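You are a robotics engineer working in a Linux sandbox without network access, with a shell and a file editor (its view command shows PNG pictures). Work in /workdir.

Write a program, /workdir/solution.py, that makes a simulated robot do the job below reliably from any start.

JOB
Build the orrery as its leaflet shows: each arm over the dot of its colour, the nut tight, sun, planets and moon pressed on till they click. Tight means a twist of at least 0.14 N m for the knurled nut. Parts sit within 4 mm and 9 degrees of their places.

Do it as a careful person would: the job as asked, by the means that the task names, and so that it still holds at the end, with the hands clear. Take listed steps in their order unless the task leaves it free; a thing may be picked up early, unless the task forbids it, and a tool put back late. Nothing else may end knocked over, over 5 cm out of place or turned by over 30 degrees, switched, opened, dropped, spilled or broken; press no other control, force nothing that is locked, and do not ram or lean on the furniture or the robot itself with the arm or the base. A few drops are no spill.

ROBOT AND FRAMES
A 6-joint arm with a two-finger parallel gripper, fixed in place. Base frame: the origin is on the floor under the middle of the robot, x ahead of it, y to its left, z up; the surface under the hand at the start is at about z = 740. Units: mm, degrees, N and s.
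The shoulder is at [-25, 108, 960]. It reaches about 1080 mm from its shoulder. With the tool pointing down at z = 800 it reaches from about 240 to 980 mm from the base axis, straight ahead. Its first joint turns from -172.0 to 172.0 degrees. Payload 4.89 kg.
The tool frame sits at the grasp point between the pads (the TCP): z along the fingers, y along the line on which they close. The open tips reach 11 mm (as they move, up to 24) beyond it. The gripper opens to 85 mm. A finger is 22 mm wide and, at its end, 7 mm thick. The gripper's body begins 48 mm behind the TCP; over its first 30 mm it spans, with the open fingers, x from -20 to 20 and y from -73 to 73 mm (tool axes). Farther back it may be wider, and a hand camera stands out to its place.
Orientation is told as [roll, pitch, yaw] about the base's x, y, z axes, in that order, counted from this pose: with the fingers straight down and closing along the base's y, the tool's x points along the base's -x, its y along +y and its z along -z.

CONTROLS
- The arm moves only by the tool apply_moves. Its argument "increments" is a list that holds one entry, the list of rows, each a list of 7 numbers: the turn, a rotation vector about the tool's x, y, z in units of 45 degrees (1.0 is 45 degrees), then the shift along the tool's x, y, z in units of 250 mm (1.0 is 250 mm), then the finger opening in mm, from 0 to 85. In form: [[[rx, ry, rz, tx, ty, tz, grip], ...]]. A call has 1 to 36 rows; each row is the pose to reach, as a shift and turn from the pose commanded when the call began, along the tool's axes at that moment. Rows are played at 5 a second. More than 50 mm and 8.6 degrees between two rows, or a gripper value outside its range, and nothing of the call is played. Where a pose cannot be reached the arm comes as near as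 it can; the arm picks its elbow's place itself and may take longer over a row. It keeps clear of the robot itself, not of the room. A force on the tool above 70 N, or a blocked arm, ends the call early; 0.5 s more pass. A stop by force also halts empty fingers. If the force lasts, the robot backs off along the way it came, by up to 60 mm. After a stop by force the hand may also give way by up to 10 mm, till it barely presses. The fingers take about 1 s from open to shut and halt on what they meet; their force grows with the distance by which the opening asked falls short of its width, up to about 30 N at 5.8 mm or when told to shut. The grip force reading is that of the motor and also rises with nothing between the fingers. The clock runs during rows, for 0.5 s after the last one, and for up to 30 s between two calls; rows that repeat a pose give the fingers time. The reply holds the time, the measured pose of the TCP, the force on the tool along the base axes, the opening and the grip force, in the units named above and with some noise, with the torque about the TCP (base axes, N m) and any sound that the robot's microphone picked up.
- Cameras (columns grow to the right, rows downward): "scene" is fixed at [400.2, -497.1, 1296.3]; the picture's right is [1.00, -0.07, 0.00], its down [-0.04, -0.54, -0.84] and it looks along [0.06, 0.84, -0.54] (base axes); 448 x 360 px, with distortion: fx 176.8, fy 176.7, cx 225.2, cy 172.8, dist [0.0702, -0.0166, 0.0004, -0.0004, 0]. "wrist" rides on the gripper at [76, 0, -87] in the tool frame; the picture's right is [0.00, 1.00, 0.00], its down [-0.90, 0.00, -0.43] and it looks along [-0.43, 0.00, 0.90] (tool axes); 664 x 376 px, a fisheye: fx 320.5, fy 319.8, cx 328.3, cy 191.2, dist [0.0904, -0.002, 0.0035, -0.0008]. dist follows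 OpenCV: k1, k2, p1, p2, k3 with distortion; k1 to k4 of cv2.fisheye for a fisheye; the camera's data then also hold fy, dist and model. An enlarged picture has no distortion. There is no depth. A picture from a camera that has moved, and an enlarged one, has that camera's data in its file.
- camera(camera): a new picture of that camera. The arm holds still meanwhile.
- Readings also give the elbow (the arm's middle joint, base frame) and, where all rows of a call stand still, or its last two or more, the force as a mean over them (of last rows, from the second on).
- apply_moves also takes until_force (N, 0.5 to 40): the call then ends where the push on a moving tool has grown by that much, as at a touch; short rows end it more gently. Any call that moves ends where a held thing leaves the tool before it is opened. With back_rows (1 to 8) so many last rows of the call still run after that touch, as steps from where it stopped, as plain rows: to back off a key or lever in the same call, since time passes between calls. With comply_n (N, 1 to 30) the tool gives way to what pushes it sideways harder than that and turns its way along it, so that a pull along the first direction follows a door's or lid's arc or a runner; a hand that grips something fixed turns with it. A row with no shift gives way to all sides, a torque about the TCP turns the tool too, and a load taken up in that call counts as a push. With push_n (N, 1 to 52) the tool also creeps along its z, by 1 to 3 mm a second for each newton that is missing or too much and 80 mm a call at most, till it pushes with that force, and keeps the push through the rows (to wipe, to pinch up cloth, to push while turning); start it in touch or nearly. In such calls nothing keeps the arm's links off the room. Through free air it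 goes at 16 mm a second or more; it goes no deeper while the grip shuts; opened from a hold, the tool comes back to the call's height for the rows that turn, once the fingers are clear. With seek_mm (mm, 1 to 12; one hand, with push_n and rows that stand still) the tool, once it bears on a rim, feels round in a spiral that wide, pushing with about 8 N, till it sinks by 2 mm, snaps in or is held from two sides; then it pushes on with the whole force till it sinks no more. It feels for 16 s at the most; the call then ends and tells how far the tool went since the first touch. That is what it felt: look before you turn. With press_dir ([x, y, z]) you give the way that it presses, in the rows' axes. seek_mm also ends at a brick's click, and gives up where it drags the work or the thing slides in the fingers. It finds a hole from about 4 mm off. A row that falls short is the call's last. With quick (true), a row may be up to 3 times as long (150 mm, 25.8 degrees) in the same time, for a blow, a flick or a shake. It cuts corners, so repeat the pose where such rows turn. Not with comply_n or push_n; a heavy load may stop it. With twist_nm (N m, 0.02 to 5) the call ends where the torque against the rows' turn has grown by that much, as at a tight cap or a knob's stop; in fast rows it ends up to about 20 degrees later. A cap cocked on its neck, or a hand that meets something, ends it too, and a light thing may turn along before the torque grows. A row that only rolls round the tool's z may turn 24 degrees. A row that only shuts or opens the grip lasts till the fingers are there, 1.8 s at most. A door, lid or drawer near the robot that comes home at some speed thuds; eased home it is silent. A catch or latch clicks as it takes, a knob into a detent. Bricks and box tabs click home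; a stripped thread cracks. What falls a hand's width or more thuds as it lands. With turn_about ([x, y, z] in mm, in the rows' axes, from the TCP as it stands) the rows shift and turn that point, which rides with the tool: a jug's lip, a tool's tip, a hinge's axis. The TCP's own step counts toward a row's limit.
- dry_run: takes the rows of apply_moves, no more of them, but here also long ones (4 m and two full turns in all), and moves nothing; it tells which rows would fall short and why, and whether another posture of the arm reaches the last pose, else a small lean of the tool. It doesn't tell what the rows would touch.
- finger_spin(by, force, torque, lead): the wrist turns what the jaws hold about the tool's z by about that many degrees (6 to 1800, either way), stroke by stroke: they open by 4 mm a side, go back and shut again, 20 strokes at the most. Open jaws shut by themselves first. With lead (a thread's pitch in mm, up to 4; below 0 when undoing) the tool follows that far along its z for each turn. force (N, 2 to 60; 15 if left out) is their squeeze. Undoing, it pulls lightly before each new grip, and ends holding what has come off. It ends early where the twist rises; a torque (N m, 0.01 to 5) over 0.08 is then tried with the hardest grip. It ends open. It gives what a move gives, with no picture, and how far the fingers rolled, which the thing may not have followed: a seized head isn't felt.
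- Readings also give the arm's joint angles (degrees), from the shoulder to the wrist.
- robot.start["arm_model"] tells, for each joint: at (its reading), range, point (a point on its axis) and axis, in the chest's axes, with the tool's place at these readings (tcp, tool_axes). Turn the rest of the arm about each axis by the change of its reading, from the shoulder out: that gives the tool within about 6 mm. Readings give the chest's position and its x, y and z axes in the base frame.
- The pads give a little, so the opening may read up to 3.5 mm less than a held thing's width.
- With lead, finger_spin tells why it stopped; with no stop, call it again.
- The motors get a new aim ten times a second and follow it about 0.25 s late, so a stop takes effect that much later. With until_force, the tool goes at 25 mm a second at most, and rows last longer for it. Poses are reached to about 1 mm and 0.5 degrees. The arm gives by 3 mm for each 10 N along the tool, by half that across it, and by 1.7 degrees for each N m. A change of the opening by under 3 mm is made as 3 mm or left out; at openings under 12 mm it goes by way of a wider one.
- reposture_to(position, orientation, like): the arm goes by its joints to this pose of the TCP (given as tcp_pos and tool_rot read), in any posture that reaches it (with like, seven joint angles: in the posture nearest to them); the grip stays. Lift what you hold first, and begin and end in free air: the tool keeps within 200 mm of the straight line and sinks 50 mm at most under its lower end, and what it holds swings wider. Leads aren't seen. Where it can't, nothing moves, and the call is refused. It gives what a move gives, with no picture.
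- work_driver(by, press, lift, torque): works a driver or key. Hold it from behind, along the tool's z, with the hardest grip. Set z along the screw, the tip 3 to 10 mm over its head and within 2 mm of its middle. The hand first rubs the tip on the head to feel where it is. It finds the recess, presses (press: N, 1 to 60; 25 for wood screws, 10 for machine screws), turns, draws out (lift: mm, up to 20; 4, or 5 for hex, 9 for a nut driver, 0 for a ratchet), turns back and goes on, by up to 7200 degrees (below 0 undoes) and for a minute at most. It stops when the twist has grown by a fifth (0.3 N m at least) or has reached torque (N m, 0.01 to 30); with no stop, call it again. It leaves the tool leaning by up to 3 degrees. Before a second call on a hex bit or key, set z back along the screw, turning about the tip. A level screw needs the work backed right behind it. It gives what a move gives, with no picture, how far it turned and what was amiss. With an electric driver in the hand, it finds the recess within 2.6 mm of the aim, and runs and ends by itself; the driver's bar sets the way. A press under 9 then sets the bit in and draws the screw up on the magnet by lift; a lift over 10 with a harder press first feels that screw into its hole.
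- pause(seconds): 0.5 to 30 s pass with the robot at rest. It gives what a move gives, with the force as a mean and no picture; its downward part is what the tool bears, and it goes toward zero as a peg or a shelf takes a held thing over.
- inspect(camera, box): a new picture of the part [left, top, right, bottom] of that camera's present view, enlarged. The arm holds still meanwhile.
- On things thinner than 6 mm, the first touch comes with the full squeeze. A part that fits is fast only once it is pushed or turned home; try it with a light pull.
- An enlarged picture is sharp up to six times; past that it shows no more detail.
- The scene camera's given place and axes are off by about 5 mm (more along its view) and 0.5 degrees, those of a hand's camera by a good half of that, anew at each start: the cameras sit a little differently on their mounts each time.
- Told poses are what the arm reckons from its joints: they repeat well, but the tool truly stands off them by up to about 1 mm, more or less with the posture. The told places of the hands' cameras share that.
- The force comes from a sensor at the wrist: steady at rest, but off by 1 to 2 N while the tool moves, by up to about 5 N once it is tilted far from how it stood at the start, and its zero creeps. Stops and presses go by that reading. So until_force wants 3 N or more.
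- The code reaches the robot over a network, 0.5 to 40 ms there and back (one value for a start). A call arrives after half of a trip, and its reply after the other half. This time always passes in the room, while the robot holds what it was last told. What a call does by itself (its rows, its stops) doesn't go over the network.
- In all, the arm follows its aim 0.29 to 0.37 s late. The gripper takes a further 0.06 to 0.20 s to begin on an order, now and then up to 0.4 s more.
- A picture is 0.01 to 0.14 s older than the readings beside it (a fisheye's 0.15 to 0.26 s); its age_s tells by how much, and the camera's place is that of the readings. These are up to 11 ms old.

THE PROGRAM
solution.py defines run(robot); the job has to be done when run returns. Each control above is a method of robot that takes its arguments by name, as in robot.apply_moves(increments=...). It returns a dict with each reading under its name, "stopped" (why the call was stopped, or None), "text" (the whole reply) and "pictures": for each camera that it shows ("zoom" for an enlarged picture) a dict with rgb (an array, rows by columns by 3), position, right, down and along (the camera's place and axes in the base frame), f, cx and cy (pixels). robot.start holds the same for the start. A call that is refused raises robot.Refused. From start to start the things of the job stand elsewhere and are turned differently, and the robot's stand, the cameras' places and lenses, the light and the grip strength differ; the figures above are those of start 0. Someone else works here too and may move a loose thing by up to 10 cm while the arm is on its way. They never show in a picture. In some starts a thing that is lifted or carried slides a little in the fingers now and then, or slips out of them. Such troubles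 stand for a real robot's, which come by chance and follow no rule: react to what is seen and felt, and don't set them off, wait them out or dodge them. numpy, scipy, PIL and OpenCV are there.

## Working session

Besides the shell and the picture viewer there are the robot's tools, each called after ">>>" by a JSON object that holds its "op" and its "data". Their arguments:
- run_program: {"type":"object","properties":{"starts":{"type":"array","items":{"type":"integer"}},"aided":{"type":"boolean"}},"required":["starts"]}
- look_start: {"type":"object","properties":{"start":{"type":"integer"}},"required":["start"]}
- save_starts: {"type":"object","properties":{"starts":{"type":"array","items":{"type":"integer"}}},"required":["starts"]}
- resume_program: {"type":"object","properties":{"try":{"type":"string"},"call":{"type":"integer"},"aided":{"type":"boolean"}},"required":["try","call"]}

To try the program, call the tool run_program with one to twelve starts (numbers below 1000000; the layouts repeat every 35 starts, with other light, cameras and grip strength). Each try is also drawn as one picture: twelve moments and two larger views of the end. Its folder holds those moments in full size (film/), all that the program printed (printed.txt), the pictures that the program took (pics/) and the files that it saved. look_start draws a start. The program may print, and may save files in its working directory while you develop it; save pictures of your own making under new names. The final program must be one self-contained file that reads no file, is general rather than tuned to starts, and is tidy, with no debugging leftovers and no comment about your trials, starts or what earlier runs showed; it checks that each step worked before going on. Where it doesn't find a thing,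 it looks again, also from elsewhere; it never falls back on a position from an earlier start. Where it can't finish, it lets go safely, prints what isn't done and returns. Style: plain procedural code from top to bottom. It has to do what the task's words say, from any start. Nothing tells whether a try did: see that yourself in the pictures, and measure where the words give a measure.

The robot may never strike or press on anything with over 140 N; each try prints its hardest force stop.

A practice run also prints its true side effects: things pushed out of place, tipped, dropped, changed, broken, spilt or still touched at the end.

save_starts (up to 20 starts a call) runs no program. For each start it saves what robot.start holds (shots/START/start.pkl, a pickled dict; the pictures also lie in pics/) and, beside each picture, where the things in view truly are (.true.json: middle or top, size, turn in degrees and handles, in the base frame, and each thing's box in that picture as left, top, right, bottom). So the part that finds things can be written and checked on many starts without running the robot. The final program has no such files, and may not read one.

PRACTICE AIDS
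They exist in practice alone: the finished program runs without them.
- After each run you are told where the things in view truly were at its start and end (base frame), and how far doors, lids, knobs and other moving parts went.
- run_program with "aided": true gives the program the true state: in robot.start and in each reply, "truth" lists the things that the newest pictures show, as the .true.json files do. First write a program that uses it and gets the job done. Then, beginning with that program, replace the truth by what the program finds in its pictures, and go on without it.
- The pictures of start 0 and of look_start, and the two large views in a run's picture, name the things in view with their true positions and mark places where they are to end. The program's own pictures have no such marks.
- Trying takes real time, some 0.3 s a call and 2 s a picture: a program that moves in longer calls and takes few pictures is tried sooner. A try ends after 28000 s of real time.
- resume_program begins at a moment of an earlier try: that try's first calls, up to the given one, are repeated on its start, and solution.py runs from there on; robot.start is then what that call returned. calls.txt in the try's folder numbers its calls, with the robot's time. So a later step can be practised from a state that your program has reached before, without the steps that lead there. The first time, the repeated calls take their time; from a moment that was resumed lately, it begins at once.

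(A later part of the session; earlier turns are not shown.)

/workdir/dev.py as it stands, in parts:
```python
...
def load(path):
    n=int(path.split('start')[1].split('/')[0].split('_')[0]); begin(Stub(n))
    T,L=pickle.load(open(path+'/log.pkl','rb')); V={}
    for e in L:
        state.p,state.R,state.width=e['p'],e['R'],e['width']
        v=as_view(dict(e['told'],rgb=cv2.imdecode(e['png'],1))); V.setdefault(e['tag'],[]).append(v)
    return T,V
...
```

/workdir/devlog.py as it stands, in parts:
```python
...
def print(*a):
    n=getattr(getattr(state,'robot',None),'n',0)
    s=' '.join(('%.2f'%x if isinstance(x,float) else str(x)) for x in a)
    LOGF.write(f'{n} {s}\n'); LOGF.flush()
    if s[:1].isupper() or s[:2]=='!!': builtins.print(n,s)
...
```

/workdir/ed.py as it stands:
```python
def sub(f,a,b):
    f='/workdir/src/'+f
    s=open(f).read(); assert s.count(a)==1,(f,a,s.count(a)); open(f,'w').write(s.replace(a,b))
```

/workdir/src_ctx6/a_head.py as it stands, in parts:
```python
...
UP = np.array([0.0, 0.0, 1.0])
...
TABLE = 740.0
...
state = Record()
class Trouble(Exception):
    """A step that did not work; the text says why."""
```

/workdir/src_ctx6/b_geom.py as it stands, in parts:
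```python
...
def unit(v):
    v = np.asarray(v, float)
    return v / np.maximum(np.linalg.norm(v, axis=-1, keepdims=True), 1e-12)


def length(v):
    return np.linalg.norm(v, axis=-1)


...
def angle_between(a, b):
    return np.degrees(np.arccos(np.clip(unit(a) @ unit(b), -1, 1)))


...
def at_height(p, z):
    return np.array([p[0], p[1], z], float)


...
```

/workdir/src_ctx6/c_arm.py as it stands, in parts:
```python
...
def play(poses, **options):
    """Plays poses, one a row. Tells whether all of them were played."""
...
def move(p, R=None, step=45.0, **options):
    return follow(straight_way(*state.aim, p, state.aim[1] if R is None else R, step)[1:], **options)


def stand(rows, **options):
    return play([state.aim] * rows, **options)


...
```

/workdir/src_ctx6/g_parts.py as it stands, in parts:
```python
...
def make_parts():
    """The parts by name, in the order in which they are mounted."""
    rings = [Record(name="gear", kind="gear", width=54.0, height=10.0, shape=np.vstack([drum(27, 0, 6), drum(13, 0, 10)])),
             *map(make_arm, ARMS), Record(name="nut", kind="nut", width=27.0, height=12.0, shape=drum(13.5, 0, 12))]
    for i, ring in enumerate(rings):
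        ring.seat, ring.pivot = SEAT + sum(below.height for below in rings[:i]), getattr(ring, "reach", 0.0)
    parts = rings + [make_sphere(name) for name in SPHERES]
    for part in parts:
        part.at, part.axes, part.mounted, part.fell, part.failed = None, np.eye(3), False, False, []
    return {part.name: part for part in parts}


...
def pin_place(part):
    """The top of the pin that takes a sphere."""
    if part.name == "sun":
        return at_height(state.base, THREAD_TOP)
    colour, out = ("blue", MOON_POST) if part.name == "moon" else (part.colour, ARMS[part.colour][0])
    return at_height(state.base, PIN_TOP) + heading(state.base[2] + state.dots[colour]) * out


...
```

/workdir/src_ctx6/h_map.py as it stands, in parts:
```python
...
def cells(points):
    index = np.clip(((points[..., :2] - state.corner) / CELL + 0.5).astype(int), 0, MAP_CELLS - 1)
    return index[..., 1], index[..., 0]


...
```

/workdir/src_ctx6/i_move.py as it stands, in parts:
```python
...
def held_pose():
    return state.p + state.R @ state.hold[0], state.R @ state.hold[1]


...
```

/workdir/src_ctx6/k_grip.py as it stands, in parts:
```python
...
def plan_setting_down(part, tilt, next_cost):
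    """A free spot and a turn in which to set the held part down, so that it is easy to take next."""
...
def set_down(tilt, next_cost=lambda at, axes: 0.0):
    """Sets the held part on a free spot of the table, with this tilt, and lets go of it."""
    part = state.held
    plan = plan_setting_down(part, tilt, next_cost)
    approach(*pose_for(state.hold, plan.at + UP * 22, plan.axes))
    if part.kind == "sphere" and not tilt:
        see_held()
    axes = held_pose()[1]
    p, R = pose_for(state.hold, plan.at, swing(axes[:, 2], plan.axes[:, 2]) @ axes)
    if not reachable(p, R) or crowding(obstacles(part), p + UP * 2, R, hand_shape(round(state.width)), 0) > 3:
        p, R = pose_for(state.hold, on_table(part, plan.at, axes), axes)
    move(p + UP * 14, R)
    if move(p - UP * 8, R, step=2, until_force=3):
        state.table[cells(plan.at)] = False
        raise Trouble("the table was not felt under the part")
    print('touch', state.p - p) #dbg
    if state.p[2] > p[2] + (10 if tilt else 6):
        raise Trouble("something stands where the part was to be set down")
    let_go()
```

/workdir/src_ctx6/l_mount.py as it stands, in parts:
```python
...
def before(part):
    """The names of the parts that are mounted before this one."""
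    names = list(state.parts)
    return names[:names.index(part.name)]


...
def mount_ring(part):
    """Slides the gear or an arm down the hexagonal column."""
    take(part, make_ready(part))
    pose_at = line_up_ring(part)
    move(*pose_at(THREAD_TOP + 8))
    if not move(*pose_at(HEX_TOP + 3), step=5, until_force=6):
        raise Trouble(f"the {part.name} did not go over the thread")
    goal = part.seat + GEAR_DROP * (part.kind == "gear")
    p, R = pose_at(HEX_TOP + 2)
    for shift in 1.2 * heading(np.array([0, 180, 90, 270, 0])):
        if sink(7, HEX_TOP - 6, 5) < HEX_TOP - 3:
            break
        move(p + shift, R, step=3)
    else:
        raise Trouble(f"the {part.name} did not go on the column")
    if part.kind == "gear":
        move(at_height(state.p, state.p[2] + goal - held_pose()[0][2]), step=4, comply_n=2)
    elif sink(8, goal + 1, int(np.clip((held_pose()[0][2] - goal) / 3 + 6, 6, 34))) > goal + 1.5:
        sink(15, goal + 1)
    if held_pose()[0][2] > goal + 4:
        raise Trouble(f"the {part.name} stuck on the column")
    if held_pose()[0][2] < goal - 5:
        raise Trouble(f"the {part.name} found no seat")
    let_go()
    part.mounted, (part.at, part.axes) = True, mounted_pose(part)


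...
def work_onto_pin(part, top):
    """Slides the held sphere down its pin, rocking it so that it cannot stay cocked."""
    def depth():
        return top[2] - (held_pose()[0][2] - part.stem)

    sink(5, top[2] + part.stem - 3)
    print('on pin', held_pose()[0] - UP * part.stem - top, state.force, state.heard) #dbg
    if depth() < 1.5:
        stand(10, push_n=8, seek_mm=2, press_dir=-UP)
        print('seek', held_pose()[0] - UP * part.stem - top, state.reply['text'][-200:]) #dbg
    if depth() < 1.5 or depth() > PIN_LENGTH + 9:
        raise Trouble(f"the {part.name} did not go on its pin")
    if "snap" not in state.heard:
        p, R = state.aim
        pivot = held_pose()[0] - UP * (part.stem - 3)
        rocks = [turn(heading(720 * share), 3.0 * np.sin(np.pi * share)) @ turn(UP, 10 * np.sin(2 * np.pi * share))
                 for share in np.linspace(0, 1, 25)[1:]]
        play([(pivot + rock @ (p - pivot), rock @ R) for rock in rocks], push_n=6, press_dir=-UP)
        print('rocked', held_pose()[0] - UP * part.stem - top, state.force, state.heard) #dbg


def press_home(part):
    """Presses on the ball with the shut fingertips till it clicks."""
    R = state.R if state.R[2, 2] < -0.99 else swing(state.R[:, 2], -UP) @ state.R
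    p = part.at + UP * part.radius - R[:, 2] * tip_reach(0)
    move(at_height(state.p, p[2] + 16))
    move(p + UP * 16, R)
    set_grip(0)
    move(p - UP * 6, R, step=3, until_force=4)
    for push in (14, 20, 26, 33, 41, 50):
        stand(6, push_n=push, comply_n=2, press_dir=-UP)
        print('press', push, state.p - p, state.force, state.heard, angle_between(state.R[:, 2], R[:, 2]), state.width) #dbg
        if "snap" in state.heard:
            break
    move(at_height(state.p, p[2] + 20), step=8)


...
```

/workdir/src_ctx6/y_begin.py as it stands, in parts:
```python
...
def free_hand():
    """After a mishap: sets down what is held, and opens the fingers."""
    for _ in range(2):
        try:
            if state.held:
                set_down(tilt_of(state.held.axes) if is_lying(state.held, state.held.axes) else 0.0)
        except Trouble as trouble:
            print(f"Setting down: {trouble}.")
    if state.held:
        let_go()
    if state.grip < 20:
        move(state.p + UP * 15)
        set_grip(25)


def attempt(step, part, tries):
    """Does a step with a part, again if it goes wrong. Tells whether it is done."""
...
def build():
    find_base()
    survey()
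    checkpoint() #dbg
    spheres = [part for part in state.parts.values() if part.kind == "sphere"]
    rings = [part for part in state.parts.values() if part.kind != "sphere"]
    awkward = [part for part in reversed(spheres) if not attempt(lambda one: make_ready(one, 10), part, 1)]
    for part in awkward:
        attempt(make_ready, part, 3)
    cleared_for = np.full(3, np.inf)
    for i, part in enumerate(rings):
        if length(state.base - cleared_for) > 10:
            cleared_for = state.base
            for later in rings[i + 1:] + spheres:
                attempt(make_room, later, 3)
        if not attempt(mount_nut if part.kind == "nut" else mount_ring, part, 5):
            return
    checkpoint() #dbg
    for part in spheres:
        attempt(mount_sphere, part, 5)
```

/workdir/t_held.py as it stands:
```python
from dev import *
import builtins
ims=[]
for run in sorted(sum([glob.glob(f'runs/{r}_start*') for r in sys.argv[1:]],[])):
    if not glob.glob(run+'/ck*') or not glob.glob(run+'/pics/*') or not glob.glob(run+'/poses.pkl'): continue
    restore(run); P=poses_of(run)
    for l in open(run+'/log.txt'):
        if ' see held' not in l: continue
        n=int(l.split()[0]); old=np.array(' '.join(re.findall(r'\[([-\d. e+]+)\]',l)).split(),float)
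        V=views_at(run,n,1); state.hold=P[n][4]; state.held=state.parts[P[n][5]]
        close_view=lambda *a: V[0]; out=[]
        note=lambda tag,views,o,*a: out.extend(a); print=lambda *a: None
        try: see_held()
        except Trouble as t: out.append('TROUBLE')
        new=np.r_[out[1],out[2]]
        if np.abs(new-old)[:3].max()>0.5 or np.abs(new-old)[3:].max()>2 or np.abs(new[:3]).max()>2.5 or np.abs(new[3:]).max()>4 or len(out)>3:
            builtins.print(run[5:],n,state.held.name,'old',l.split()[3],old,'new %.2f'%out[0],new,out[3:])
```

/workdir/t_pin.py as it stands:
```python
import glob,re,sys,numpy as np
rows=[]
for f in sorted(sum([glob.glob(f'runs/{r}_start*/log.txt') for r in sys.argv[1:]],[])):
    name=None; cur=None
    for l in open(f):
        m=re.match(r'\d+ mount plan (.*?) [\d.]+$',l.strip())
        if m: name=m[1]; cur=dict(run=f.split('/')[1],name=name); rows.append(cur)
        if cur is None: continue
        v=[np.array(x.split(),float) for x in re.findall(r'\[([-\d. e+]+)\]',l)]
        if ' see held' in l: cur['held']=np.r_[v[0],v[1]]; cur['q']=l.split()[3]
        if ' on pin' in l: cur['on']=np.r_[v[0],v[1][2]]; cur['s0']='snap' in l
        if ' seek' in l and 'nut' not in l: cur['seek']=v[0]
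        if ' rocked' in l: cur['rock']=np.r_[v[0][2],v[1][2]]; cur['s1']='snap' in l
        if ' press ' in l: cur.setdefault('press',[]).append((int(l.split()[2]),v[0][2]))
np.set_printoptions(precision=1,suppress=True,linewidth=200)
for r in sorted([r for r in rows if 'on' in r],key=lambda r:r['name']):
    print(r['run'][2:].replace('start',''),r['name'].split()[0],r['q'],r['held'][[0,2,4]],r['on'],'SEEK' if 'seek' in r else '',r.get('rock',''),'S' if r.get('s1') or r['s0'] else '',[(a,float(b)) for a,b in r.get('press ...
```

```bash
cd /workdir; sed -i 's/^import builtins/import builtins,dev/; s/close_view=lambda/dev.close_view=lambda/; s/note=lambda tag,views,o,\*a: out.extend(a); print=/dev.note=lambda tag,views,o,*a: out.extend(a); dev.print=/' t_held.py; time python t_held.py 024 025; python t_pin.py 024 025 | cut -c1-150
```

```text
024_start22 111 blue planet old 0.95 [-0.1  0.3  0.2 -1.4 -4.7  1.8] new 0.95 [-0.1   0.29  0.19 -1.36 -4.74  1.81] []
024_start4 271 moon old 0.95 [-2.6 -0.2  2.1 -0.2  2.5  0.1] new 0.95 [-2.64 -0.16  2.07 -0.17  2.51  0.1 ] []
024_start4 318 gear old 1.00 [ 0.2  0.8  0.   0.1  0.  -4.3] new 1.00 [ 0.18  0.83  0.04  0.14  0.02 -4.25] []
025_start22 193 black planet old 0.88 [-1.3  0.1 -0.6  0.8  3.3 -1.4] new 0.88 [-1.4   0.12 -0.51  0.82  1.15 -1.48] []
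025_start22 242 red planet old 0.81 [ -0.5  -0.7  -1.4  -0.1 -10.    0.1] new 0.92 [-2.09 -0.84  0.21 -0.4   0.14  0.71] []
025_start3 138 red planet old 0.94 [-0.1 -0.2 -0.7 -3.3 -1.3  5.7] new 0.94 [-0.14 -0.15 -0.71 -3.02 -1.14  5.33] []
025_start34 592 black planet old 0.94 [ -1.1  -0.1  -0.2  -0.  -30.   -0. ] new 0.86 [-1.1  -0.05 -0.17  1.06 -0.46 -0.  ] []
4_1 black 0.89 [-0.7 -0.1  0.1] [ 0.5 -0.1 -6.6  0.5]  [-11.3   7. ]  [(20, -2.3)]
4_17 black 0.78 [-0.7  0.  -0.1] [-0.2  0.2 -8.5  0.1]  [-9.   5.9]  [(14, -1.7)]
4_27 black 0.94 [ 0.   1.2 -0.4] [-0.3 -0.3 -5.9  0.6]  [-8.9  5.1]  [(20, -2.1)]
4_4 black 0.94 [-0.9  0.2 -0. ] [ 0.8  0.4 -6.4  1.6]  [-11.9   5.8]  [(20, -2.8)]
4_5 black 0.67 [-0.7 -0.   0. ] [-0.7  0.3 -7.4  0.4]  [-10.6   5.3]  [(14, -1.8)]
4_6 black 0.96 [-0.8  0.  -0.1] [ 0.9 -0.1 -3.9  3.5]  [-10.5   4.5]  [(20, -2.4)]
5_3 black 0.96 [-0.3  0.3 -0.4] [ 0.3 -0.2 -4.5  0.6]  [-10.3   5.6]  [(20, -2.9)]
5_34 black 0.96 [-1.5  1.5  1.7] [ 0.3  0.1 -9.2 -0.8]  [-20.2   5.6]  [(50, -10.8)]
5_34 black 0.91 [-0.5  0.  -0.1] [ 0.1 -0.2 -6.6 -0.3]  [-9.1  6.1]  [(14, -2.5)]
4_1 blue 1.00 [-0.9  0.2  0.2] [-0.1 -0.4 -4.9  1.2]  [-10.9   6.1]  [(20, -4.0)]
4_17 blue 1.00 [-0.4  0.3  0.2] [ 0.2 -0.3 -8.3  0.2]  [-10.8   6. ]  [(20, -3.2)]
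4_24 blue 1.00 [-1.4  0.6 -0.1] [ 1.6 -0.3 -5.2  1.4]  [-11.1   6.4]  [(50, -7.2)]
4_27 blue 1.00 [-0.5  1.4 -0. ] [ 0.8 -0.1 -3.9  1.9]  [-9.4  5.9]  [(20, -3.2)]
4_4 blue 0.97 [-0.7  0.1 -0. ] [ 0.5 -0.4 -9.2 -0.4]  [-12.2   4.4]  [(20, -3.7)]
4_5 blue 1.00 [-1.1  0.  -0. ] [ 0.6  0.  -6.8  1. ]  [-7.6  5.6]  [(20, -4.0)]
4_6 blue 0.98 [-1.1  0.3 -0. ] [-0.  -0.3 -8.1  0.3]  [-11.4   5.3]  [(20, -2.7)]
5_3 blue 1.00 [-0.3  0.9  0.3] [ 0.3  0.1 -5.2  0.6]  [-8.9  5.8]  [(20, -2.9)]
5_34 blue 1.00 [-2.   1.2  0.6] [ 0.7  0.1 -5.4  1.7]  [-11.5   6.7]  [(20, -4.0)]
4_1 green 1.00 [-1.3  1.7  0.5] [-0.4  0.2 -5.8  0.7]  [-12.5   5.5]  [(20, -2.6)]
4_17 green 0.98 [-1.   1.7  0.3] [ -0.5  -0.2 -10.2  -0.3]  [-13.7   5.1]  [(20, -2.2)]
4_24 green 0.98 [-0.8  1.9  0.1] [-0.6 -0.5 -7.9 -0.1]  [-12.5   6.2]  [(20, -1.8)]
4_27 green 0.96 [-0.   0.5  0.2] [ 0.   0.3 -7.9  0.5]  [-10.5   6.7]  [(20, -3.2)]
4_4 green 0.98 [-1.1  0.4  0.5] [-0.6 -0.2 -8.3 -0. ]  [-12.5   6.1]  [(20, -2.9)]
4_5 green 0.95 [-0.3 -0.1 -0.2] [-0.5  0.5 -4.4  1.5]  [-10.2   6.3]  [(20, -4.4)]
4_6 green 0.96 [-0.7  0.2  0.2] [ 0.7 -0.2 -3.1  0.7]  [-11.9   5.9]  [(20, -2.7)]
5_3 green 1.00 [-0.4  0.4 -0.5] [ 0.2 -0.5 -6.9  0.3]  [-11.1   6.3]  [(20, -3.1)]
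5_34 green 0.98 [-1.5  1.1  0.5] [-0.7 -0.2 -9.9 -0.4]  [-11.8   5.5]  [(14, -1.9)]
4_1 moon 0.97 [-1.1  0.5 -0.4] [ 0.7  0.3 -5.9  1. ]  [-13.7   4.9]  [(14, -3.1)]
4_17 moon 0.88 [-0.2  1.  -0.2] [  0.1  -0.1 -10.   -0.2]  [-16.    5.6]  [(26, -7.7)]
4_24 moon 0.92 [ 0.2 -0.8 -0.7] [-0.2  0.  -5.3  0.5]  [-14.6   5.6] S []
4_27 moon 0.95 [ 0.2  0.1 -0.2] [ 0.5 -0.3 -6.9  0.6]  [-14.2   5.6]  [(14, -3.0)]
4_4 moon 1.00 [-0.5 -0.3  0.1] [  0.1   0.  -10.6  -0.4]  [-16.7   5.7] S []
4_5 moon 0.92 [-1.2  0.8 -0.1] [ 0.1  0.4 -6.9  0.8]  [-14.2   5.5]  [(14, -2.3)]
4_6 moon 0.94 [ 0.2 -0.3 -0.6] [-0.  -0.3 -4.8  0.8]  [-13.9   6.1]  [(14, -3.2)]
5_3 moon 0.94 [-0.7 -0.3 -0.6] [ 0.5  0.2 -4.3  1.1]  [-13.7   5.6]  [(14, -2.2)]
5_34 moon 0.98 [-1.2  1.5  0.1] [ 1.6  0.4 -8.3  0.7]  [-15.9   6.2]  [(14, -2.9)]
4_1 orange 1.00 [-1.6  0.1  0.2] [ 0.5  0.2 -4.4  0.8]  [-13.7   5.3]  [(20, -7.9)]
4_17 orange 1.00 [-0.9  1.2  0. ] [ 0.4 -0.1 -6.   0.8]  [-13.5   5.3]  [(14, -4.1)]
4_24 orange 1.00 [-0.9 -0.5  0.2] [ 0.3 -0.9 -8.2 -0.1]  [-12.9   5.7]  [(50, -15.0)]
4_27 orange 0.97 [-0.6  0.1  0.1] [-0.1  0.1 -5.5  0.2]  [-12.4   4.8]  [(20, -6.2)]
4_4 orange 1.00 [-0.8  0.3  0.3] [ 1.   0.5 -6.7  0.6]  [-14.1   5.8]  [(14, -4.6)]
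4_5 orange 0.97 [0.1 0.1 0. ] [-0.  -0.4 -7.7  0.2]  [-11.1   4.6]  [(50, -15.6)]
4_6 orange 1.00 [-1.1  0.2  0.3] [ 0.4 -0.3 -3.6  0.4]  [-14.1   5.1]  [(20, -5.5)]
5_3 orange 1.00 [ 0.2 -0.1 -0.1] [ 0.   0.1 -4.4  0.4]  [-11.6   5.7]  [(20, -7.5)]
5_34 orange 1.00 [-1.7 -0.5  0.2] [ 0.4 -0.9 -7.2  0.6]  [-13.4   5.8]  [(20, -8.4)]
4_1 purple 0.98 [-1.3 -0.1 -0.5] [ 0.3  1.3 -5.9  1.5]  [-11.7   5.5]  [(20, -9.3)]
4_17 purple 0.83 [ 0.9 -0.4 -1.5] [-0.2  0.7 -8.1  0.8]  [-10.1   5.2]  [(20, -7.1)]
4_24 purple 0.83 [ 0.5 -0.8 -1.3] [ 0.2  0.7 -9.   0.4]  [-11.9   6.6]  [(20, -7.8)]
4_27 purple 0.98 [-0.4  1.  -0.7] [-0.5  0.5 -4.3  1.2]  [-7.6  5.3]  [(20, -12.3)]
4_4 purple 1.00 [-2.2 -0.2 -0.6] [ 0.4  0.5 -8.3 -0.3]  [-14.3   5.9]  [(50, -24.3)]
4_5 purple 1.00 [-0.7  0.9 -1.1] [-0.1  0.1 -6.   0.5]  [-12.7   5.5]  [(20, -8.1)]
4_6 purple 0.85 [-1.7  1.1  0.6] [ -0.4  -0.1 -10.3  -0.6]  [-15.8   5.1]  [(20, -6.1)]
5_3 purple 1.00 [0.4 0.6 0.2] [-0.1  1.6 -4.7  3.5]  [-7.5  5.9]  [(20, -11.1)]
5_34 purple 0.85 [-0.2 -1.  -1.4] [ 0.1  0.8 -9.1 -0.1]  [-12.4   5.8]  [(14, -6.6)]
4_1 red 0.98 [-0.7 -0.  -0. ] [ 0.3  0.3 -4.5  0.7]  [-15.6   7. ]  [(33, -10.3)]
4_17 red 1.00 [ 0.   0.2 -0.3] [-0.3  0.2 -9.9 -0. ]  [-13.4   6.7]  [(41, -11.4)]
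4_24 red 1.00 [-1.1 -0.  -0.1] [ 0.1  0.1 -5.   0.3]  [-15.    5.9]  [(41, -9.7)]
4_27 red 1.00 [-0.2  0.3 -0.4] [ 0.  -0.5 -6.4  0.7]  [-13.7   6.4]  [(33, -9.4)]
4_4 red 1.00 [-1.2  0.5  0.3] [-0.3 -0.4 -9.2 -0. ]  [-15.9   5.8]  [(41, -10.9)]
4_5 red 1.00 [-0.3 -0.4 -0.4] [-0.1 -0.3 -8.1  0.1]  [-15.5   5.8]  [(41, -11.2)]
4_6 red 1.00 [-1.6  0.5  0.1] [ 0.2 -0.3 -4.4  0.8]  [-16.5   4.4]  [(26, -7.1)]
5_3 red 0.96 [ 0.1  0.4 -0.4] [-0.1 -0.3 -6.2  0.8]  [-12.    5.1]  [(41, -12.7)]
5_34 red 0.98 [-0.4  0.2 -0.2] [-0.7 -0.6 -7.2  0.5]  [-10.5   5. ]  [(50, -32.2)]
4_1 sun 0.97 [-1.   0.2  0.2] [ 0.4  0.1 -7.   0.4]  [-9.8  4.5]  [(20, -1.9)]
4_17 sun 1.00 [-0.5  0.7  0.1] [ 0.5 -0.3 -8.8 -0.2]  [-10.4   5.7]  [(20, -1.4)]
4_24 sun 0.92 [-0.1 -0.8 -0.2] [-0.   0.3 -8.  -0.3]  [-9.9  6.2]  [(14, -1.6)]
4_27 sun 0.94 [-0.4  0.4  0.1] [-0.1  0.2 -6.8  0.2]  [-9.3  4.2]  [(20, -1.4)]
4_4 sun 1.00 [-1.6 -0.4  0.1] [ 0.2  0.  -9.5 -0.5]  [-9.7  4.9]  [(20, -2.0)]
4_5 sun 0.97 [-0.6  0.2 -0.1] [-0.2  0.4 -5.7  0.2]  [-9.5  6.5]  [(20, -2.0)]
4_6 sun 0.97 [-1.3  0.2  0.1] [-0.3 -0.7 -6.3  0.5]  [-9.8  6.9]  [(20, -0.9)]
5_3 sun 1.00 [-0.1  0.6 -0.2] [-0.   0.2 -6.6  0.3]  [-9.7  7. ]  [(20, -1.5)]
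5_34 sun 0.97 [-1.2  0.2  0.1] [ 0.   0.2 -9.1 -0.2]  [-9.5  3.9]  [(20, -2.2)]
real	2m35.094s
user	2m32.221s
sys	0m0.653s
```

```bash
cd /workdir; cat > e2.py <<'EOF'
from ed import sub
sub('l_mount.py','''        print('rocked', held_pose()[0] - UP * part.stem - top, state.force, state.heard) #dbg
''','''        print('rocked', held_pose()[0] - UP * part.stem - top, state.force, state.heard) #dbg
    if "snap" not in state.heard:
        stand(8, push_n=2, press_dir=-UP)
        print('eased', held_pose()[0] - UP * part.stem - top, state.force, state.heard) #dbg
''')
sub('l_mount.py','''    """Slides the held sphere down its pin, rocking it so that it cannot stay cocked."""''',
'''    """Slides the held sphere down its pin, rocking it so that it cannot stay cocked, and eases off the springy arm."""''')
sub('l_mount.py','''    """Presses on the ball with the shut fingertips till it clicks."""''',
'''    """Presses on the ball with the shut fingertips till it clicks, swaying as the post leans out under the load."""''')
sub('l_mount.py','''    move(p - UP * 6, R, step=3, until_force=4)
    for push in (14, 20, 26, 33, 41, 50):
        stand(6, push_n=push, comply_n=2, press_dir=-UP)
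        print('press', push, state.p - p, state.force, state.heard, angle_between(state.R[:, 2], R[:, 2]), state.width) #dbg
        if "snap" in state.heard:
            break
    move(at_height(state.p, p[2] + 20), step=8)
''','''    if move(p - UP * 10, R, step=3, until_force=4):
        part.at, part.fell = at_height(part.at, TABLE), True
        raise Trouble(f"the {part.name} is not on its pin")
    outwards = unit(pin_place(part) - at_height(state.base, pin_place(part)[2]))
    for push in (14, 20, 25, 31, 38, 46):
        stand(6, push_n=push, comply_n=2, press_dir=-UP)
        print('press', push, state.p - p, state.force, state.heard, angle_between(state.R[:, 2], R[:, 2]), state.width) #dbg
        if "snap" not in state.heard and push >= 20:
            play([(state.p + outwards * shift, state.R) for shift in (0.7, 1.5, 2.2, 2.2, 1.1, 0, -0.8, -0.8, 0)],
                 push_n=push, press_dir=-UP)
            print('sway', push, state.p - p, state.force, state.heard) #dbg
        if "snap" in state.heard:
            break
    move(at_height(state.p, p[2] + 20), step=4)
''')
sub('k_grip.py','''    plan = plan_setting_down(part, tilt, next_cost)
''','''    plan = plan_setting_down(part, tilt, next_cost)
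    state.table[cells(plan.at)] = False
''')
sub('k_grip.py','''        state.table[cells(plan.at)] = False
        raise Trouble("the table was not felt''','''        raise Trouble("the table was not felt''')
sub('y_begin.py','''    for _ in range(2):
        try:
            if state.held:''','''    for _ in range(4):
        try:
            if state.held:''')
sub('l_mount.py','''    if held_pose()[0][2] < goal - 5:
        raise Trouble(f"the {part.name} found no seat")
''','''    if held_pose()[0][2] < goal - 5 and part.kind == "arm":
        below = state.parts[before(part)[-1]]
        below.at, below.mounted, below.fell = None, False, True
        raise Trouble(f"the {below.name} is not under it")
''')
sub('y_begin.py','''    cleared_for = np.full(3, np.inf)
    for i, part in enumerate(rings):
        if length(state.base - cleared_for) > 10:
            cleared_for = state.base
            for later in rings[i + 1:] + spheres:
                attempt(make_room, later, 3)
        if not attempt(mount_nut if part.kind == "nut" else mount_ring, part, 5):
            return
''','''    cleared_for = np.full(3, np.inf)
    while not rings[-1].mounted:
        part, *later = (ring for ring in rings if not ring.mounted)
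        if length(state.base - cleared_for) > 10:
            cleared_for = state.base
            for other in later + spheres:
                attempt(make_room, other, 3)
        part.tries += 1
        if not attempt(mount_nut if part.kind == "nut" else mount_ring, part, 1) and part.tries > 6:
            return
''')
sub('g_parts.py','''        part.at, part.axes, part.mounted, part.fell, part.failed = None, np.eye(3), False, False, []
''','''        part.at, part.axes, part.mounted, part.fell = None, np.eye(3), False, False
        part.tries, part.failed = 0, []
''')
EOF
python e2.py && python build.py && python -c "import solution" && timeout 500 python fake2.py 8 2>&1 | tail -5
```

```text
291 The orrery is built.
== 8 sim 537 pics 81 real 20
```

>>> {"op": "run_program", "data": {"starts": [8,9,10,12,14,15,16,18]}}

```text
start 8: the program ran to its end; ended at 1766 s after 695 calls; force stops 0; side effects: none; picture: runs/026_start8/film.png
truly, at the start (base frame, mm): orrery base middle [706.0, 74.0, 812.0], turned -86.0 degrees; gear wheel middle [562.0, -94.0, 745.0], turned -105.0 degrees; purple arm middle [496.0, 195.0, 786.0], turned 95.0 degrees; orange arm middle [748.0, 379.0, 780.0], turned 2.0 degrees; red arm middle [701.0, 439.0, 774.0], turned -6.0 degrees; blue arm middle [782.0, 312.0, 768.0], turned 17.0 degrees; green arm middle [734.0, 206.0, 762.0], turned -25.0 degrees; black arm middle [552.0, 6.0, 756.0], turned -176.0 degrees; purple planet middle [611.0, -72.0, 755.0], turned -177.0 degrees; orange planet middle [718.0, -154.0, 765.0], turned 26.0 degrees; red planet middle [765.0, -83.0, 747.0], turned 75.0 degrees; blue planet middle [569.0, -225.0, 749.0], turned 166.0 degrees; green planet middle [896.0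, -10.0, 748.0], turned -146.0 degrees; knurled nut middle [782.0, -45.0, 746.0], turned 20.0 degrees; yellow sun middle [891.0, -168.0, 755.0], turned 162.0 degrees; green candle middle [520.0, 500.0, 795.0], turned -90.0 degrees
truly, at the end (base frame, mm): orrery base middle [706.0, 74.0, 812.0], turned -86.0 degrees; gear wheel middle [706.0, 74.0, 785.0], turned 94.0 degrees; purple arm middle [766.0, 112.0, 835.0], turned 33.0 degrees; orange arm middle [711.0, 13.0, 841.0], turned -86.0 degrees; red arm middle [662.0, 94.0, 850.0], turned 155.0 degrees; blue arm middle [756.0, 49.0, 852.0], turned -26.0 degrees; green arm middle [704.0, 106.0, 860.0], turned 94.0 degrees; black arm middle [686.0, 59.0, 866.0], turned -145.0 degrees; purple planet middle [827.0, 151.0, 888.0], turned -155.0 degrees; orange planet middle [717.0, -50.0, 891.0], turned 38.0 degrees; red planet middle [616.0, 116.0, 889.0], turned -2.0 degrees; blue planet middle [783.0, 35.0, 886.0], turned 7.0 degrees; white moon middle [812.0, 21.0, 881.0], turned -11.0 degrees; green planet middle [702.0, 141.0, 889.0], turned -114.0 degrees; black planet middle [664.0, 44.0, 886.0], turned 10.0 degrees; knurled nut middle [706.0, 74.0, 869.0], turned -24.0 degrees
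49 Sun: it is hemmed in, so others go first.
74 Orange planet: it is hemmed in, so others go first.
80 Red planet: it is hemmed in, so others go first.
194 !! stopped in row 7: the held thing left the tool; the commanded pose is now the measured one [586.6, 218.0, 814.4] 0.00
194 Black planet: the black planet is no longer in the fingers.
278 !! out of reach [493.5, -47.1, 775.5]
278 Red planet: the hand met something on its way down.
695 The orrery is built.

start 9: the program ran to its end; ended at 1658 s after 634 calls; force stops 0; side effects: none; picture: runs/026_start9/film.png
truly, at the start (base frame, mm): orrery base middle [536.0, 495.0, 812.0], turned -152.0 degrees; gear wheel middle [282.0, 407.0, 745.0], turned -24.0 degrees; purple arm middle [337.0, 569.0, 786.0], turned 44.0 degrees; orange arm middle [424.0, 765.0, 780.0], turned 23.0 degrees; red arm middle [217.0, 624.0, 774.0], turned 27.0 degrees; blue arm middle [318.0, 622.0, 768.0], turned 46.0 degrees; green arm middle [501.0, 695.0, 762.0], turned -97.0 degrees; black arm middle [395.0, 551.0, 756.0], turned 31.0 degrees; purple planet middle [547.0, 255.0, 755.0], turned -62.0 degrees; orange planet middle [748.0, 479.0, 753.0], turned -43.0 degrees; red planet middle [411.0, 439.0, 747.0], turned -153.0 degrees; blue planet middle [569.0, 354.0, 749.0], turned 39.0 degrees; white moon middle [729.0, 412.0, 758.0], turned 130.0 degrees; green planet middle [732.0, 532.0, 748.0], turned -128.0 degrees; black planet middle [802.0, 254.0, 746.0], turned 130.0 degrees; knurled nut middle [735.0, 502.0, 746.0], turned 92.0 degrees
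truly, at the end (base frame, mm): orrery base middle [536.0, 495.0, 812.0], turned -152.0 degrees; gear wheel middle [536.0, 495.0, 785.0], turned 85.0 degrees; purple arm middle [595.0, 456.0, 835.0], turned -33.0 degrees; orange arm middle [483.0, 466.0, 841.0], turned -152.0 degrees; red arm middle [537.0, 544.0, 850.0], turned 88.0 degrees; blue arm middle [533.0, 439.0, 852.0], turned -93.0 degrees; green arm middle [565.0, 510.0, 860.0], turned 28.0 degrees; black arm middle [515.0, 508.0, 866.0], turned 149.0 degrees; purple planet middle [656.0, 416.0, 887.0], turned 98.0 degrees; orange planet middle [428.0, 435.0, 891.0], turned 36.0 degrees; red planet middle [538.0, 595.0, 890.0], turned -138.0 degrees; blue planet middle [531.0, 409.0, 886.0], turned -125.0 degrees; white moon middle [530.0, 378.0, 881.0], turned -63.0 degrees; green planet middle [596.0, 526.0, 889.0], turned -1.0 degrees; black planet middle [491.0, 522.0, 886.0], turned 149.0 degrees; knurled nut middle [536.0, 495.0, 869.0], turned -2.0 degrees
89 Orange planet: it is hemmed in, so others go first.
131 Moon: it is hemmed in, so others go first.
137 Green planet: it is hemmed in, so others go first.
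474 Moon: the fingers did not close on the moon.
634 The orrery is built.

start 10: the program ran to its end; ended at 1772 s after 672 calls; force stops 0; side effects: none; picture: runs/026_start10/film.png
truly, at the start (base frame, mm): orrery base middle [696.0, 334.0, 812.0], turned -51.0 degrees; gear wheel middle [628.0, 68.0, 745.0], turned 108.0 degrees; purple arm middle [689.0, 522.0, 786.0], turned -150.0 degrees; orange arm middle [451.0, 460.0, 780.0], turned 31.0 degrees; red arm middle [372.0, 308.0, 774.0], turned -131.0 degrees; blue arm middle [505.0, 393.0, 768.0], turned 65.0 degrees; green arm middle [605.0, 580.0, 762.0], turned -32.0 degrees; black arm middle [817.0, 399.0, 756.0], turned -66.0 degrees; purple planet middle [848.0, 284.0, 755.0], turned -8.0 degrees; orange planet middle [790.0, 248.0, 753.0], turned 49.0 degrees; white moon middle [586.0, 71.0, 751.0], turned 97.0 degrees; knurled nut middle [542.0, 221.0, 746.0], turned -5.0 degrees; yellow sun middle [788.0, 87.0, 768.0], turned 146.0 degrees; green candle middle [219.0, 431.0, 795.0], turned -45.0 degrees; green candle middle [262.0, 474.0, 795.0], turned -45.0 degrees; green candle middle [304.0, 516.0, 795.0], turned -45.0 degrees
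truly, at the end (base frame, mm): orrery base middle [696.0, 334.0, 812.0], turned -51.0 degrees; gear wheel middle [696.0, 334.0, 785.0], turned -114.0 degrees; purple arm middle [723.0, 399.0, 835.0], turned 68.0 degrees; orange arm middle [734.0, 287.0, 841.0], turned -51.0 degrees; red arm middle [647.0, 326.0, 850.0], turned -171.0 degrees; blue arm middle [751.0, 342.0, 852.0], turned 8.0 degrees; green arm middle [676.0, 360.0, 860.0], turned 129.0 degrees; black arm middle [686.0, 311.0, 866.0], turned -113.0 degrees; purple planet middle [751.0, 466.0, 888.0], turned -149.0 degrees; orange planet middle [775.0, 238.0, 891.0], turned -61.0 degrees; red planet middle [597.0, 317.0, 890.0], turned 162.0 degrees; blue planet middle [781.0, 346.0, 886.0], turned 154.0 degrees; white moon middle [812.0, 351.0, 881.0], turned 82.0 degrees; green planet middle [654.0, 387.0, 889.0], turned 41.0 degrees; black planet middle [675.0, 286.0, 886.0], turned -110.0 degrees; knurled nut middle [696.0, 334.0, 869.0], turned -91.0 degrees
104 Red planet: it is hemmed in, so others go first.
113 !! stopped in row 5: the held thing left the tool; the commanded pose is now the measured one [554.0, 190.9, 870.9] 0.00
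113 Blue planet: the blue planet is no longer in the fingers.
221 Blue planet: the hand met something on its way down.
399 !! stopped in row 4: the held thing left the tool; the commanded pose is now the measured one [578.0, 597.7, 872.3] 0.00
399 Green arm: the green arm is no longer in the fingers.
672 The orrery is built.

start 12: the program ran to its end; ended at 1724 s after 670 calls; force stops 0; side effects: none; picture: runs/026_start12/film.png
truly, at the start (base frame, mm): orrery base middle [721.0, 205.0, 812.0], turned -45.0 degrees; gear wheel middle [594.0, 25.0, 745.0], turned 41.0 degrees; purple arm middle [594.0, 320.0, 786.0], turned 50.0 degrees; orange arm middle [664.0, 471.0, 780.0], turned -7.0 degrees; red arm middle [525.0, 533.0, 774.0], turned 2.0 degrees; blue arm middle [533.0, 361.0, 768.0], turned 33.0 degrees; green arm middle [620.0, 141.0, 762.0], turned 123.0 degrees; black arm middle [500.0, 167.0, 756.0], turned 166.0 degrees; purple planet middle [855.0, 5.0, 767.0], turned -49.0 degrees; orange planet middle [671.0, 63.0, 753.0], turned -40.0 degrees; red planet middle [648.0, 276.0, 747.0], turned -58.0 degrees; blue planet middle [881.0, 104.0, 761.0], turned -51.0 degrees; white moon middle [712.0, 365.0, 746.0], turned 167.0 degrees; green planet middle [602.0, 7.0, 757.0], turned 116.0 degrees; black planet middle [847.0, -97.0, 746.0], turned -114.0 degrees; knurled nut middle [870.0, 210.0, 746.0], turned -131.0 degrees
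truly, at the end (base frame, mm): orrery base middle [721.0, 205.0, 812.0], turned -45.0 degrees; gear wheel middle [721.0, 205.0, 785.0], turned -101.0 degrees; purple arm middle [742.0, 272.0, 835.0], turned 73.0 degrees; orange arm middle [764.0, 163.0, 841.0], turned -45.0 degrees; red arm middle [674.0, 193.0, 850.0], turned -166.0 degrees; blue arm middle [775.0, 219.0, 852.0], turned 14.0 degrees; green arm middle [699.0, 229.0, 860.0], turned 135.0 degrees; black arm middle [714.0, 181.0, 866.0], turned -108.0 degrees; purple planet middle [764.0, 342.0, 887.0], turned 111.0 degrees; orange planet middle [810.0, 119.0, 891.0], turned 58.0 degrees; red planet middle [624.0, 180.0, 890.0], turned 7.0 degrees; blue planet middle [804.0, 226.0, 886.0], turned 167.0 degrees; white moon middle [835.0, 234.0, 881.0], turned 146.0 degrees; green planet middle [674.0, 254.0, 889.0], turned -142.0 degrees; black planet middle [706.0, 156.0, 886.0], turned 146.0 degrees; knurled nut middle [721.0, 205.0, 869.0], turned -178.0 degrees
80 Purple planet: it is hemmed in, so others go first.
135 Blue planet: it is hemmed in, so others go first.
273 !! stopped in row 5: the held thing left the tool; the commanded pose is now the measured one [869.4, 209.8, 787.0] 0.00
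273 Nut: the nut is no longer in the fingers.
670 The orrery is built.

start 14: the program ran to its end; ended at 2063 s after 810 calls; force stops 0; side effects: none; picture: runs/026_start14/film.png
truly, at the start (base frame, mm): orrery base middle [644.0, 357.0, 812.0], turned -45.0 degrees; gear wheel middle [669.0, 197.0, 745.0], turned -26.0 degrees; purple arm middle [535.0, 158.0, 786.0], turned -44.0 degrees; orange arm middle [511.0, 580.0, 780.0], turned 31.0 degrees; red arm middle [420.0, 598.0, 774.0], turned 52.0 degrees; blue arm middle [489.0, 449.0, 768.0], turned 51.0 degrees; green arm middle [576.0, 461.0, 762.0], turned 45.0 degrees; black arm middle [483.0, 307.0, 756.0], turned -70.0 degrees; purple planet middle [761.0, 259.0, 755.0], turned -108.0 degrees; orange planet middle [826.0, 394.0, 753.0], turned -158.0 degrees; blue planet middle [698.0, 457.0, 749.0], turned 54.0 degrees; white moon middle [788.0, 356.0, 746.0], turned -39.0 degrees; green planet middle [905.0, 159.0, 748.0], turned -5.0 degrees; black planet middle [948.0, 172.0, 746.0], turned 83.0 degrees; knurled nut middle [585.0, 557.0, 746.0], turned -128.0 degrees; yellow sun middle [814.0, 306.0, 756.0], turned 95.0 degrees
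truly, at the end (base frame, mm): orrery base middle [644.0, 356.0, 812.0], turned -45.0 degrees; gear wheel middle [644.0, 356.0, 785.0], turned -166.0 degrees; purple arm middle [666.0, 423.0, 835.0], turned 73.0 degrees; orange arm middle [686.0, 313.0, 841.0], turned -46.0 degrees; red arm middle [597.0, 343.0, 850.0], turned -165.0 degrees; blue arm middle [698.0, 369.0, 852.0], turned 13.0 degrees; green arm middle [622.0, 380.0, 860.0], turned 134.0 degrees; black arm middle [636.0, 333.0, 866.0], turned -108.0 degrees; purple planet middle [689.0, 492.0, 888.0], turned 172.0 degrees; orange planet middle [731.0, 268.0, 891.0], turned 119.0 degrees; red planet middle [547.0, 330.0, 890.0], turned 53.0 degrees; blue planet middle [728.0, 375.0, 886.0], turned 87.0 degrees; white moon middle [759.0, 383.0, 881.0], turned 15.0 degrees; green planet middle [597.0, 405.0, 889.0], turned -71.0 degrees; black planet middle [628.0, 307.0, 886.0], turned 52.0 degrees; knurled nut middle [644.0, 356.0, 869.0], turned -147.0 degrees
49 Sun: it is hemmed in, so others go first.
73 Orange planet: it is hemmed in, so others go first.
77 Red planet: it is hemmed in, so others go first.
87 !! stopped in row 7: the held thing left the tool; the commanded pose is now the measured one [707.6, 453.3, 925.6] 0.00
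87 !! heard thud
87 Blue planet: the blue planet is no longer in the fingers.
100 !! stopped in row 7: the held thing left the tool; the commanded pose is now the measured one [776.7, 330.2, 921.6] 0.00
100 !! heard thud
100 Moon: the moon is no longer in the fingers.
107 Green planet: it is hemmed in, so others go first.
272 !! stopped in row 10: the held thing left the tool; the commanded pose is now the measured one [759.7, 458.7, 912.7] 0.00
272 !! heard thud
272 Moon: the moon is no longer in the fingers.
306 !! stopped in row 5: the held thing left the tool; the commanded pose is now the measured one [382.9, 384.5, 873.9] 0.00
306 Moon: the moon is no longer in the fingers.
432 !! stopped in row 5: the held thing left the tool; the commanded pose is now the measured one [455.6, 557.5, 896.6] 0.00
432 Orange arm: the orange arm is no longer in the fingers.
593 !! heard thud
596 Green planet: the green planet is not on its pin.
810 The orrery is built.

start 15: the program ran to its end; ended at 1838 s after 698 calls; force stops 0; side effects: none; picture: runs/026_start15/film.png
truly, at the start (base frame, mm): orrery base middle [764.0, 231.0, 812.0], turned -47.0 degrees; gear wheel middle [643.0, -107.0, 745.0], turned -142.0 degrees; purple arm middle [601.0, 285.0, 786.0], turned 51.0 degrees; orange arm middle [524.0, 429.0, 780.0], turned 35.0 degrees; red arm middle [504.0, 207.0, 774.0], turned -57.0 degrees; blue arm middle [537.0, 339.0, 768.0], turned 30.0 degrees; green arm middle [676.0, 425.0, 762.0], turned 149.0 degrees; black arm middle [572.0, 75.0, 756.0], turned 129.0 degrees; purple planet middle [799.0, 86.0, 755.0], turned -67.0 degrees; orange planet middle [962.0, 177.0, 753.0], turned 26.0 degrees; red planet middle [920.0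, 254.0, 747.0], turned 156.0 degrees; blue planet middle [766.0, 20.0, 749.0], turned -62.0 degrees; knurled nut middle [683.0, 146.0, 746.0], turned -105.0 degrees; yellow sun middle [813.0, -68.0, 756.0], turned 82.0 degrees; big black valve middle [943.0, -55.0, 801.0], turned -65.0 degrees; small black knob middle [899.0, -105.0, 750.0], turned -5.0 degrees
truly, at the end (base frame, mm): orrery base middle [764.0, 231.0, 812.0], turned -47.0 degrees; gear wheel middle [763.0, 231.0, 785.0], turned 12.0 degrees; purple arm middle [787.0, 297.0, 835.0], turned 71.0 degrees; orange arm middle [805.0, 186.0, 841.0], turned -48.0 degrees; red arm middle [716.0, 220.0, 850.0], turned -168.0 degrees; blue arm middle [818.0, 241.0, 852.0], turned 11.0 degrees; green arm middle [742.0, 255.0, 861.0], turned 132.0 degrees; black arm middle [755.0, 207.0, 866.0], turned -110.0 degrees; purple planet middle [811.0, 366.0, 888.0], turned -27.0 degrees; orange planet middle [848.0, 139.0, 890.0], turned -13.0 degrees; red planet middle [666.0, 208.0, 890.0], turned -51.0 degrees; blue planet middle [848.0, 247.0, 886.0], turned -136.0 degrees; white moon middle [879.0, 253.0, 881.0], turned 118.0 degrees; green planet middle [719.0, 281.0, 889.0], turned 177.0 degrees; black planet middle [746.0, 182.0, 886.0], turned -105.0 degrees; knurled nut middle [764.0, 231.0, 869.0], turned -149.0 degrees
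87 Orange planet: it is hemmed in, so others go first.
141 !! stopped in row 5: the held thing left the tool; the commanded pose is now the measured one [720.9, -2.6, 786.9] 0.00
141 Blue planet: the blue planet is no longer in the fingers.
150 !! stopped in row 2: the held thing left the tool; the commanded pose is now the measured one [1024.9, 131.4, 774.5] 0.00
151 Moon: the fingers did not close on the moon.
163 !! stopped in row 10: the held thing left the tool; the commanded pose is now the measured one [668.2, 91.0, 807.1] 0.00
163 Green planet: the green planet is no longer in the fingers.
169 Black planet: it is hemmed in, so others go first.
246 !! stopped in row 8: the held thing left the tool; the commanded pose is now the measured one [635.5, 17.7, 803.9] 0.00
246 Green planet: the green planet is no longer in the fingers.
375 !! stopped in row 6: the held thing left the tool; the commanded pose is now the measured one [486.6, 315.3, 914.1] 0.00
375 Blue arm: the blue arm is no longer in the fingers.
488 !! stopped in row 6: the held thing left the tool; the commanded pose is now the measured one [667.3, -23.8, 924.1] 0.00
488 Green planet: the green planet is no longer in the fingers.
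698 The orrery is built.

start 16: the program ran to its end; ended at 1503 s after 597 calls; force stops 0; side effects: none; picture: runs/026_start16/film.png
truly, at the start (base frame, mm): orrery base middle [650.0, 347.0, 812.0], turned -45.0 degrees; gear wheel middle [556.0, 158.0, 745.0], turned 146.0 degrees; purple arm middle [379.0, 356.0, 786.0], turned 113.0 degrees; orange arm middle [451.0, 650.0, 780.0], turned 2.0 degrees; red arm middle [291.0, 443.0, 774.0], turned -145.0 degrees; blue arm middle [451.0, 505.0, 768.0], turned 41.0 degrees; green arm middle [550.0, 276.0, 762.0], turned 148.0 degrees; black arm middle [584.0, 518.0, 756.0], turned 104.0 degrees; purple planet middle [937.0, 151.0, 755.0], turned 92.0 degrees; orange planet middle [786.0, 326.0, 753.0], turned -29.0 degrees; red planet middle [666.0, 188.0, 747.0], turned 95.0 degrees; blue planet middle [718.0, 449.0, 749.0], turned 16.0 degrees; green planet middle [735.0, 480.0, 748.0], turned 93.0 degrees; black planet middle [987.0, 234.0, 746.0], turned -47.0 degrees; knurled nut middle [625.0, 89.0, 746.0], turned 134.0 degrees; yellow sun middle [733.0, 98.0, 756.0], turned 66.0 degrees
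truly, at the end (base frame, mm): orrery base middle [651.0, 347.0, 812.0], turned -45.0 degrees; gear wheel middle [651.0, 347.0, 785.0], turned 75.0 degrees; purple arm middle [670.0, 414.0, 835.0], turned 74.0 degrees; orange arm middle [694.0, 304.0, 841.0], turned -45.0 degrees; red arm middle [603.0, 334.0, 850.0], turned -166.0 degrees; blue arm middle [705.0, 360.0, 852.0], turned 14.0 degrees; green arm middle [628.0, 370.0, 860.0], turned 135.0 degrees; black arm middle [644.0, 323.0, 866.0], turned -106.0 degrees; purple planet middle [691.0, 484.0, 888.0], turned -69.0 degrees; orange planet middle [739.0, 260.0, 891.0], turned 71.0 degrees; red planet middle [554.0, 321.0, 889.0], turned 120.0 degrees; blue planet middle [734.0, 366.0, 886.0], turned -22.0 degrees; white moon middle [765.0, 374.0, 881.0], turned 13.0 degrees; green planet middle [603.0, 395.0, 889.0], turned 94.0 degrees; black planet middle [636.0, 297.0, 886.0], turned -24.0 degrees; knurled nut middle [651.0, 347.0, 869.0], turned 75.0 degrees
597 The orrery is built.

start 18: the program ran to its end; ended at 2230 s after 880 calls; force stops 0; side effects: none; picture: runs/026_start18/film.png
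truly, at the start (base frame, mm): orrery base middle [667.0, 154.0, 812.0], turned -21.0 degrees; gear wheel middle [736.0, -22.0, 745.0], turned -43.0 degrees; purple arm middle [595.0, 297.0, 786.0], turned 32.0 degrees; orange arm middle [529.0, 351.0, 780.0], turned 43.0 degrees; red arm middle [416.0, 432.0, 774.0], turned 50.0 degrees; blue arm middle [392.0, 237.0, 768.0], turned -96.0 degrees; green arm middle [546.0, 520.0, 762.0], turned 133.0 degrees; black arm middle [482.0, 173.0, 756.0], turned -151.0 degrees; purple planet middle [838.0, 295.0, 755.0], turned 164.0 degrees; orange planet middle [881.0, 159.0, 766.0], turned -59.0 degrees; red planet middle [764.0, 351.0, 747.0], turned 153.0 degrees; blue planet middle [922.0, 135.0, 761.0], turned -61.0 degrees; white moon middle [893.0, 263.0, 746.0], turned -139.0 degrees; green planet middle [933.0, 59.0, 748.0], turned -71.0 degrees; black planet middle [820.0, 219.0, 746.0], turned 111.0 degrees; knurled nut middle [733.0, 403.0, 746.0], turned 127.0 degrees
truly, at the end (base frame, mm): orrery base middle [667.0, 154.0, 812.0], turned -21.0 degrees; gear wheel middle [667.0, 154.0, 785.0], turned 96.0 degrees; purple arm middle [659.0, 224.0, 835.0], turned 97.0 degrees; orange arm middle [724.0, 132.0, 841.0], turned -22.0 degrees; red arm middle [629.0, 123.0, 850.0], turned -142.0 degrees; blue arm middle [712.0, 188.0, 852.0], turned 38.0 degrees; green arm middle [637.0, 167.0, 860.0], turned 158.0 degrees; black arm middle [670.0, 130.0, 866.0], turned -85.0 degrees; purple planet middle [650.0, 297.0, 888.0], turned 104.0 degrees; orange planet middle [783.0, 110.0, 891.0], turned 0.0 degrees; red planet middle [589.0, 91.0, 890.0], turned -29.0 degrees; blue planet middle [735.0, 206.0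, 886.0], turned 89.0 degrees; white moon middle [761.0, 226.0, 881.0], turned 79.0 degrees; green planet middle [604.0, 180.0, 889.0], turned -72.0 degrees; black planet middle [672.0, 102.0, 886.0], turned 48.0 degrees; knurled nut middle [667.0, 154.0, 869.0], turned 87.0 degrees
49 Sun: it is hemmed in, so others go first.
59 Orange planet: it is hemmed in, so others go first.
94 Blue planet: it is hemmed in, so others go first.
115 !! stopped in row 2: the held thing left the tool; the commanded pose is now the measured one [663.4, 416.7, 765.6] 0.00
116 Moon: the fingers did not close on the moon.
120 Green planet: it is hemmed in, so others go first.
351 Blue arm: the blue arm is not to be seen.
396 Blue arm: the blue arm is not to be seen.
474 Gear: the hand met something on its way down.
691 !! heard thud
695 Moon: the moon is not on its pin.
880 The orrery is built.
```

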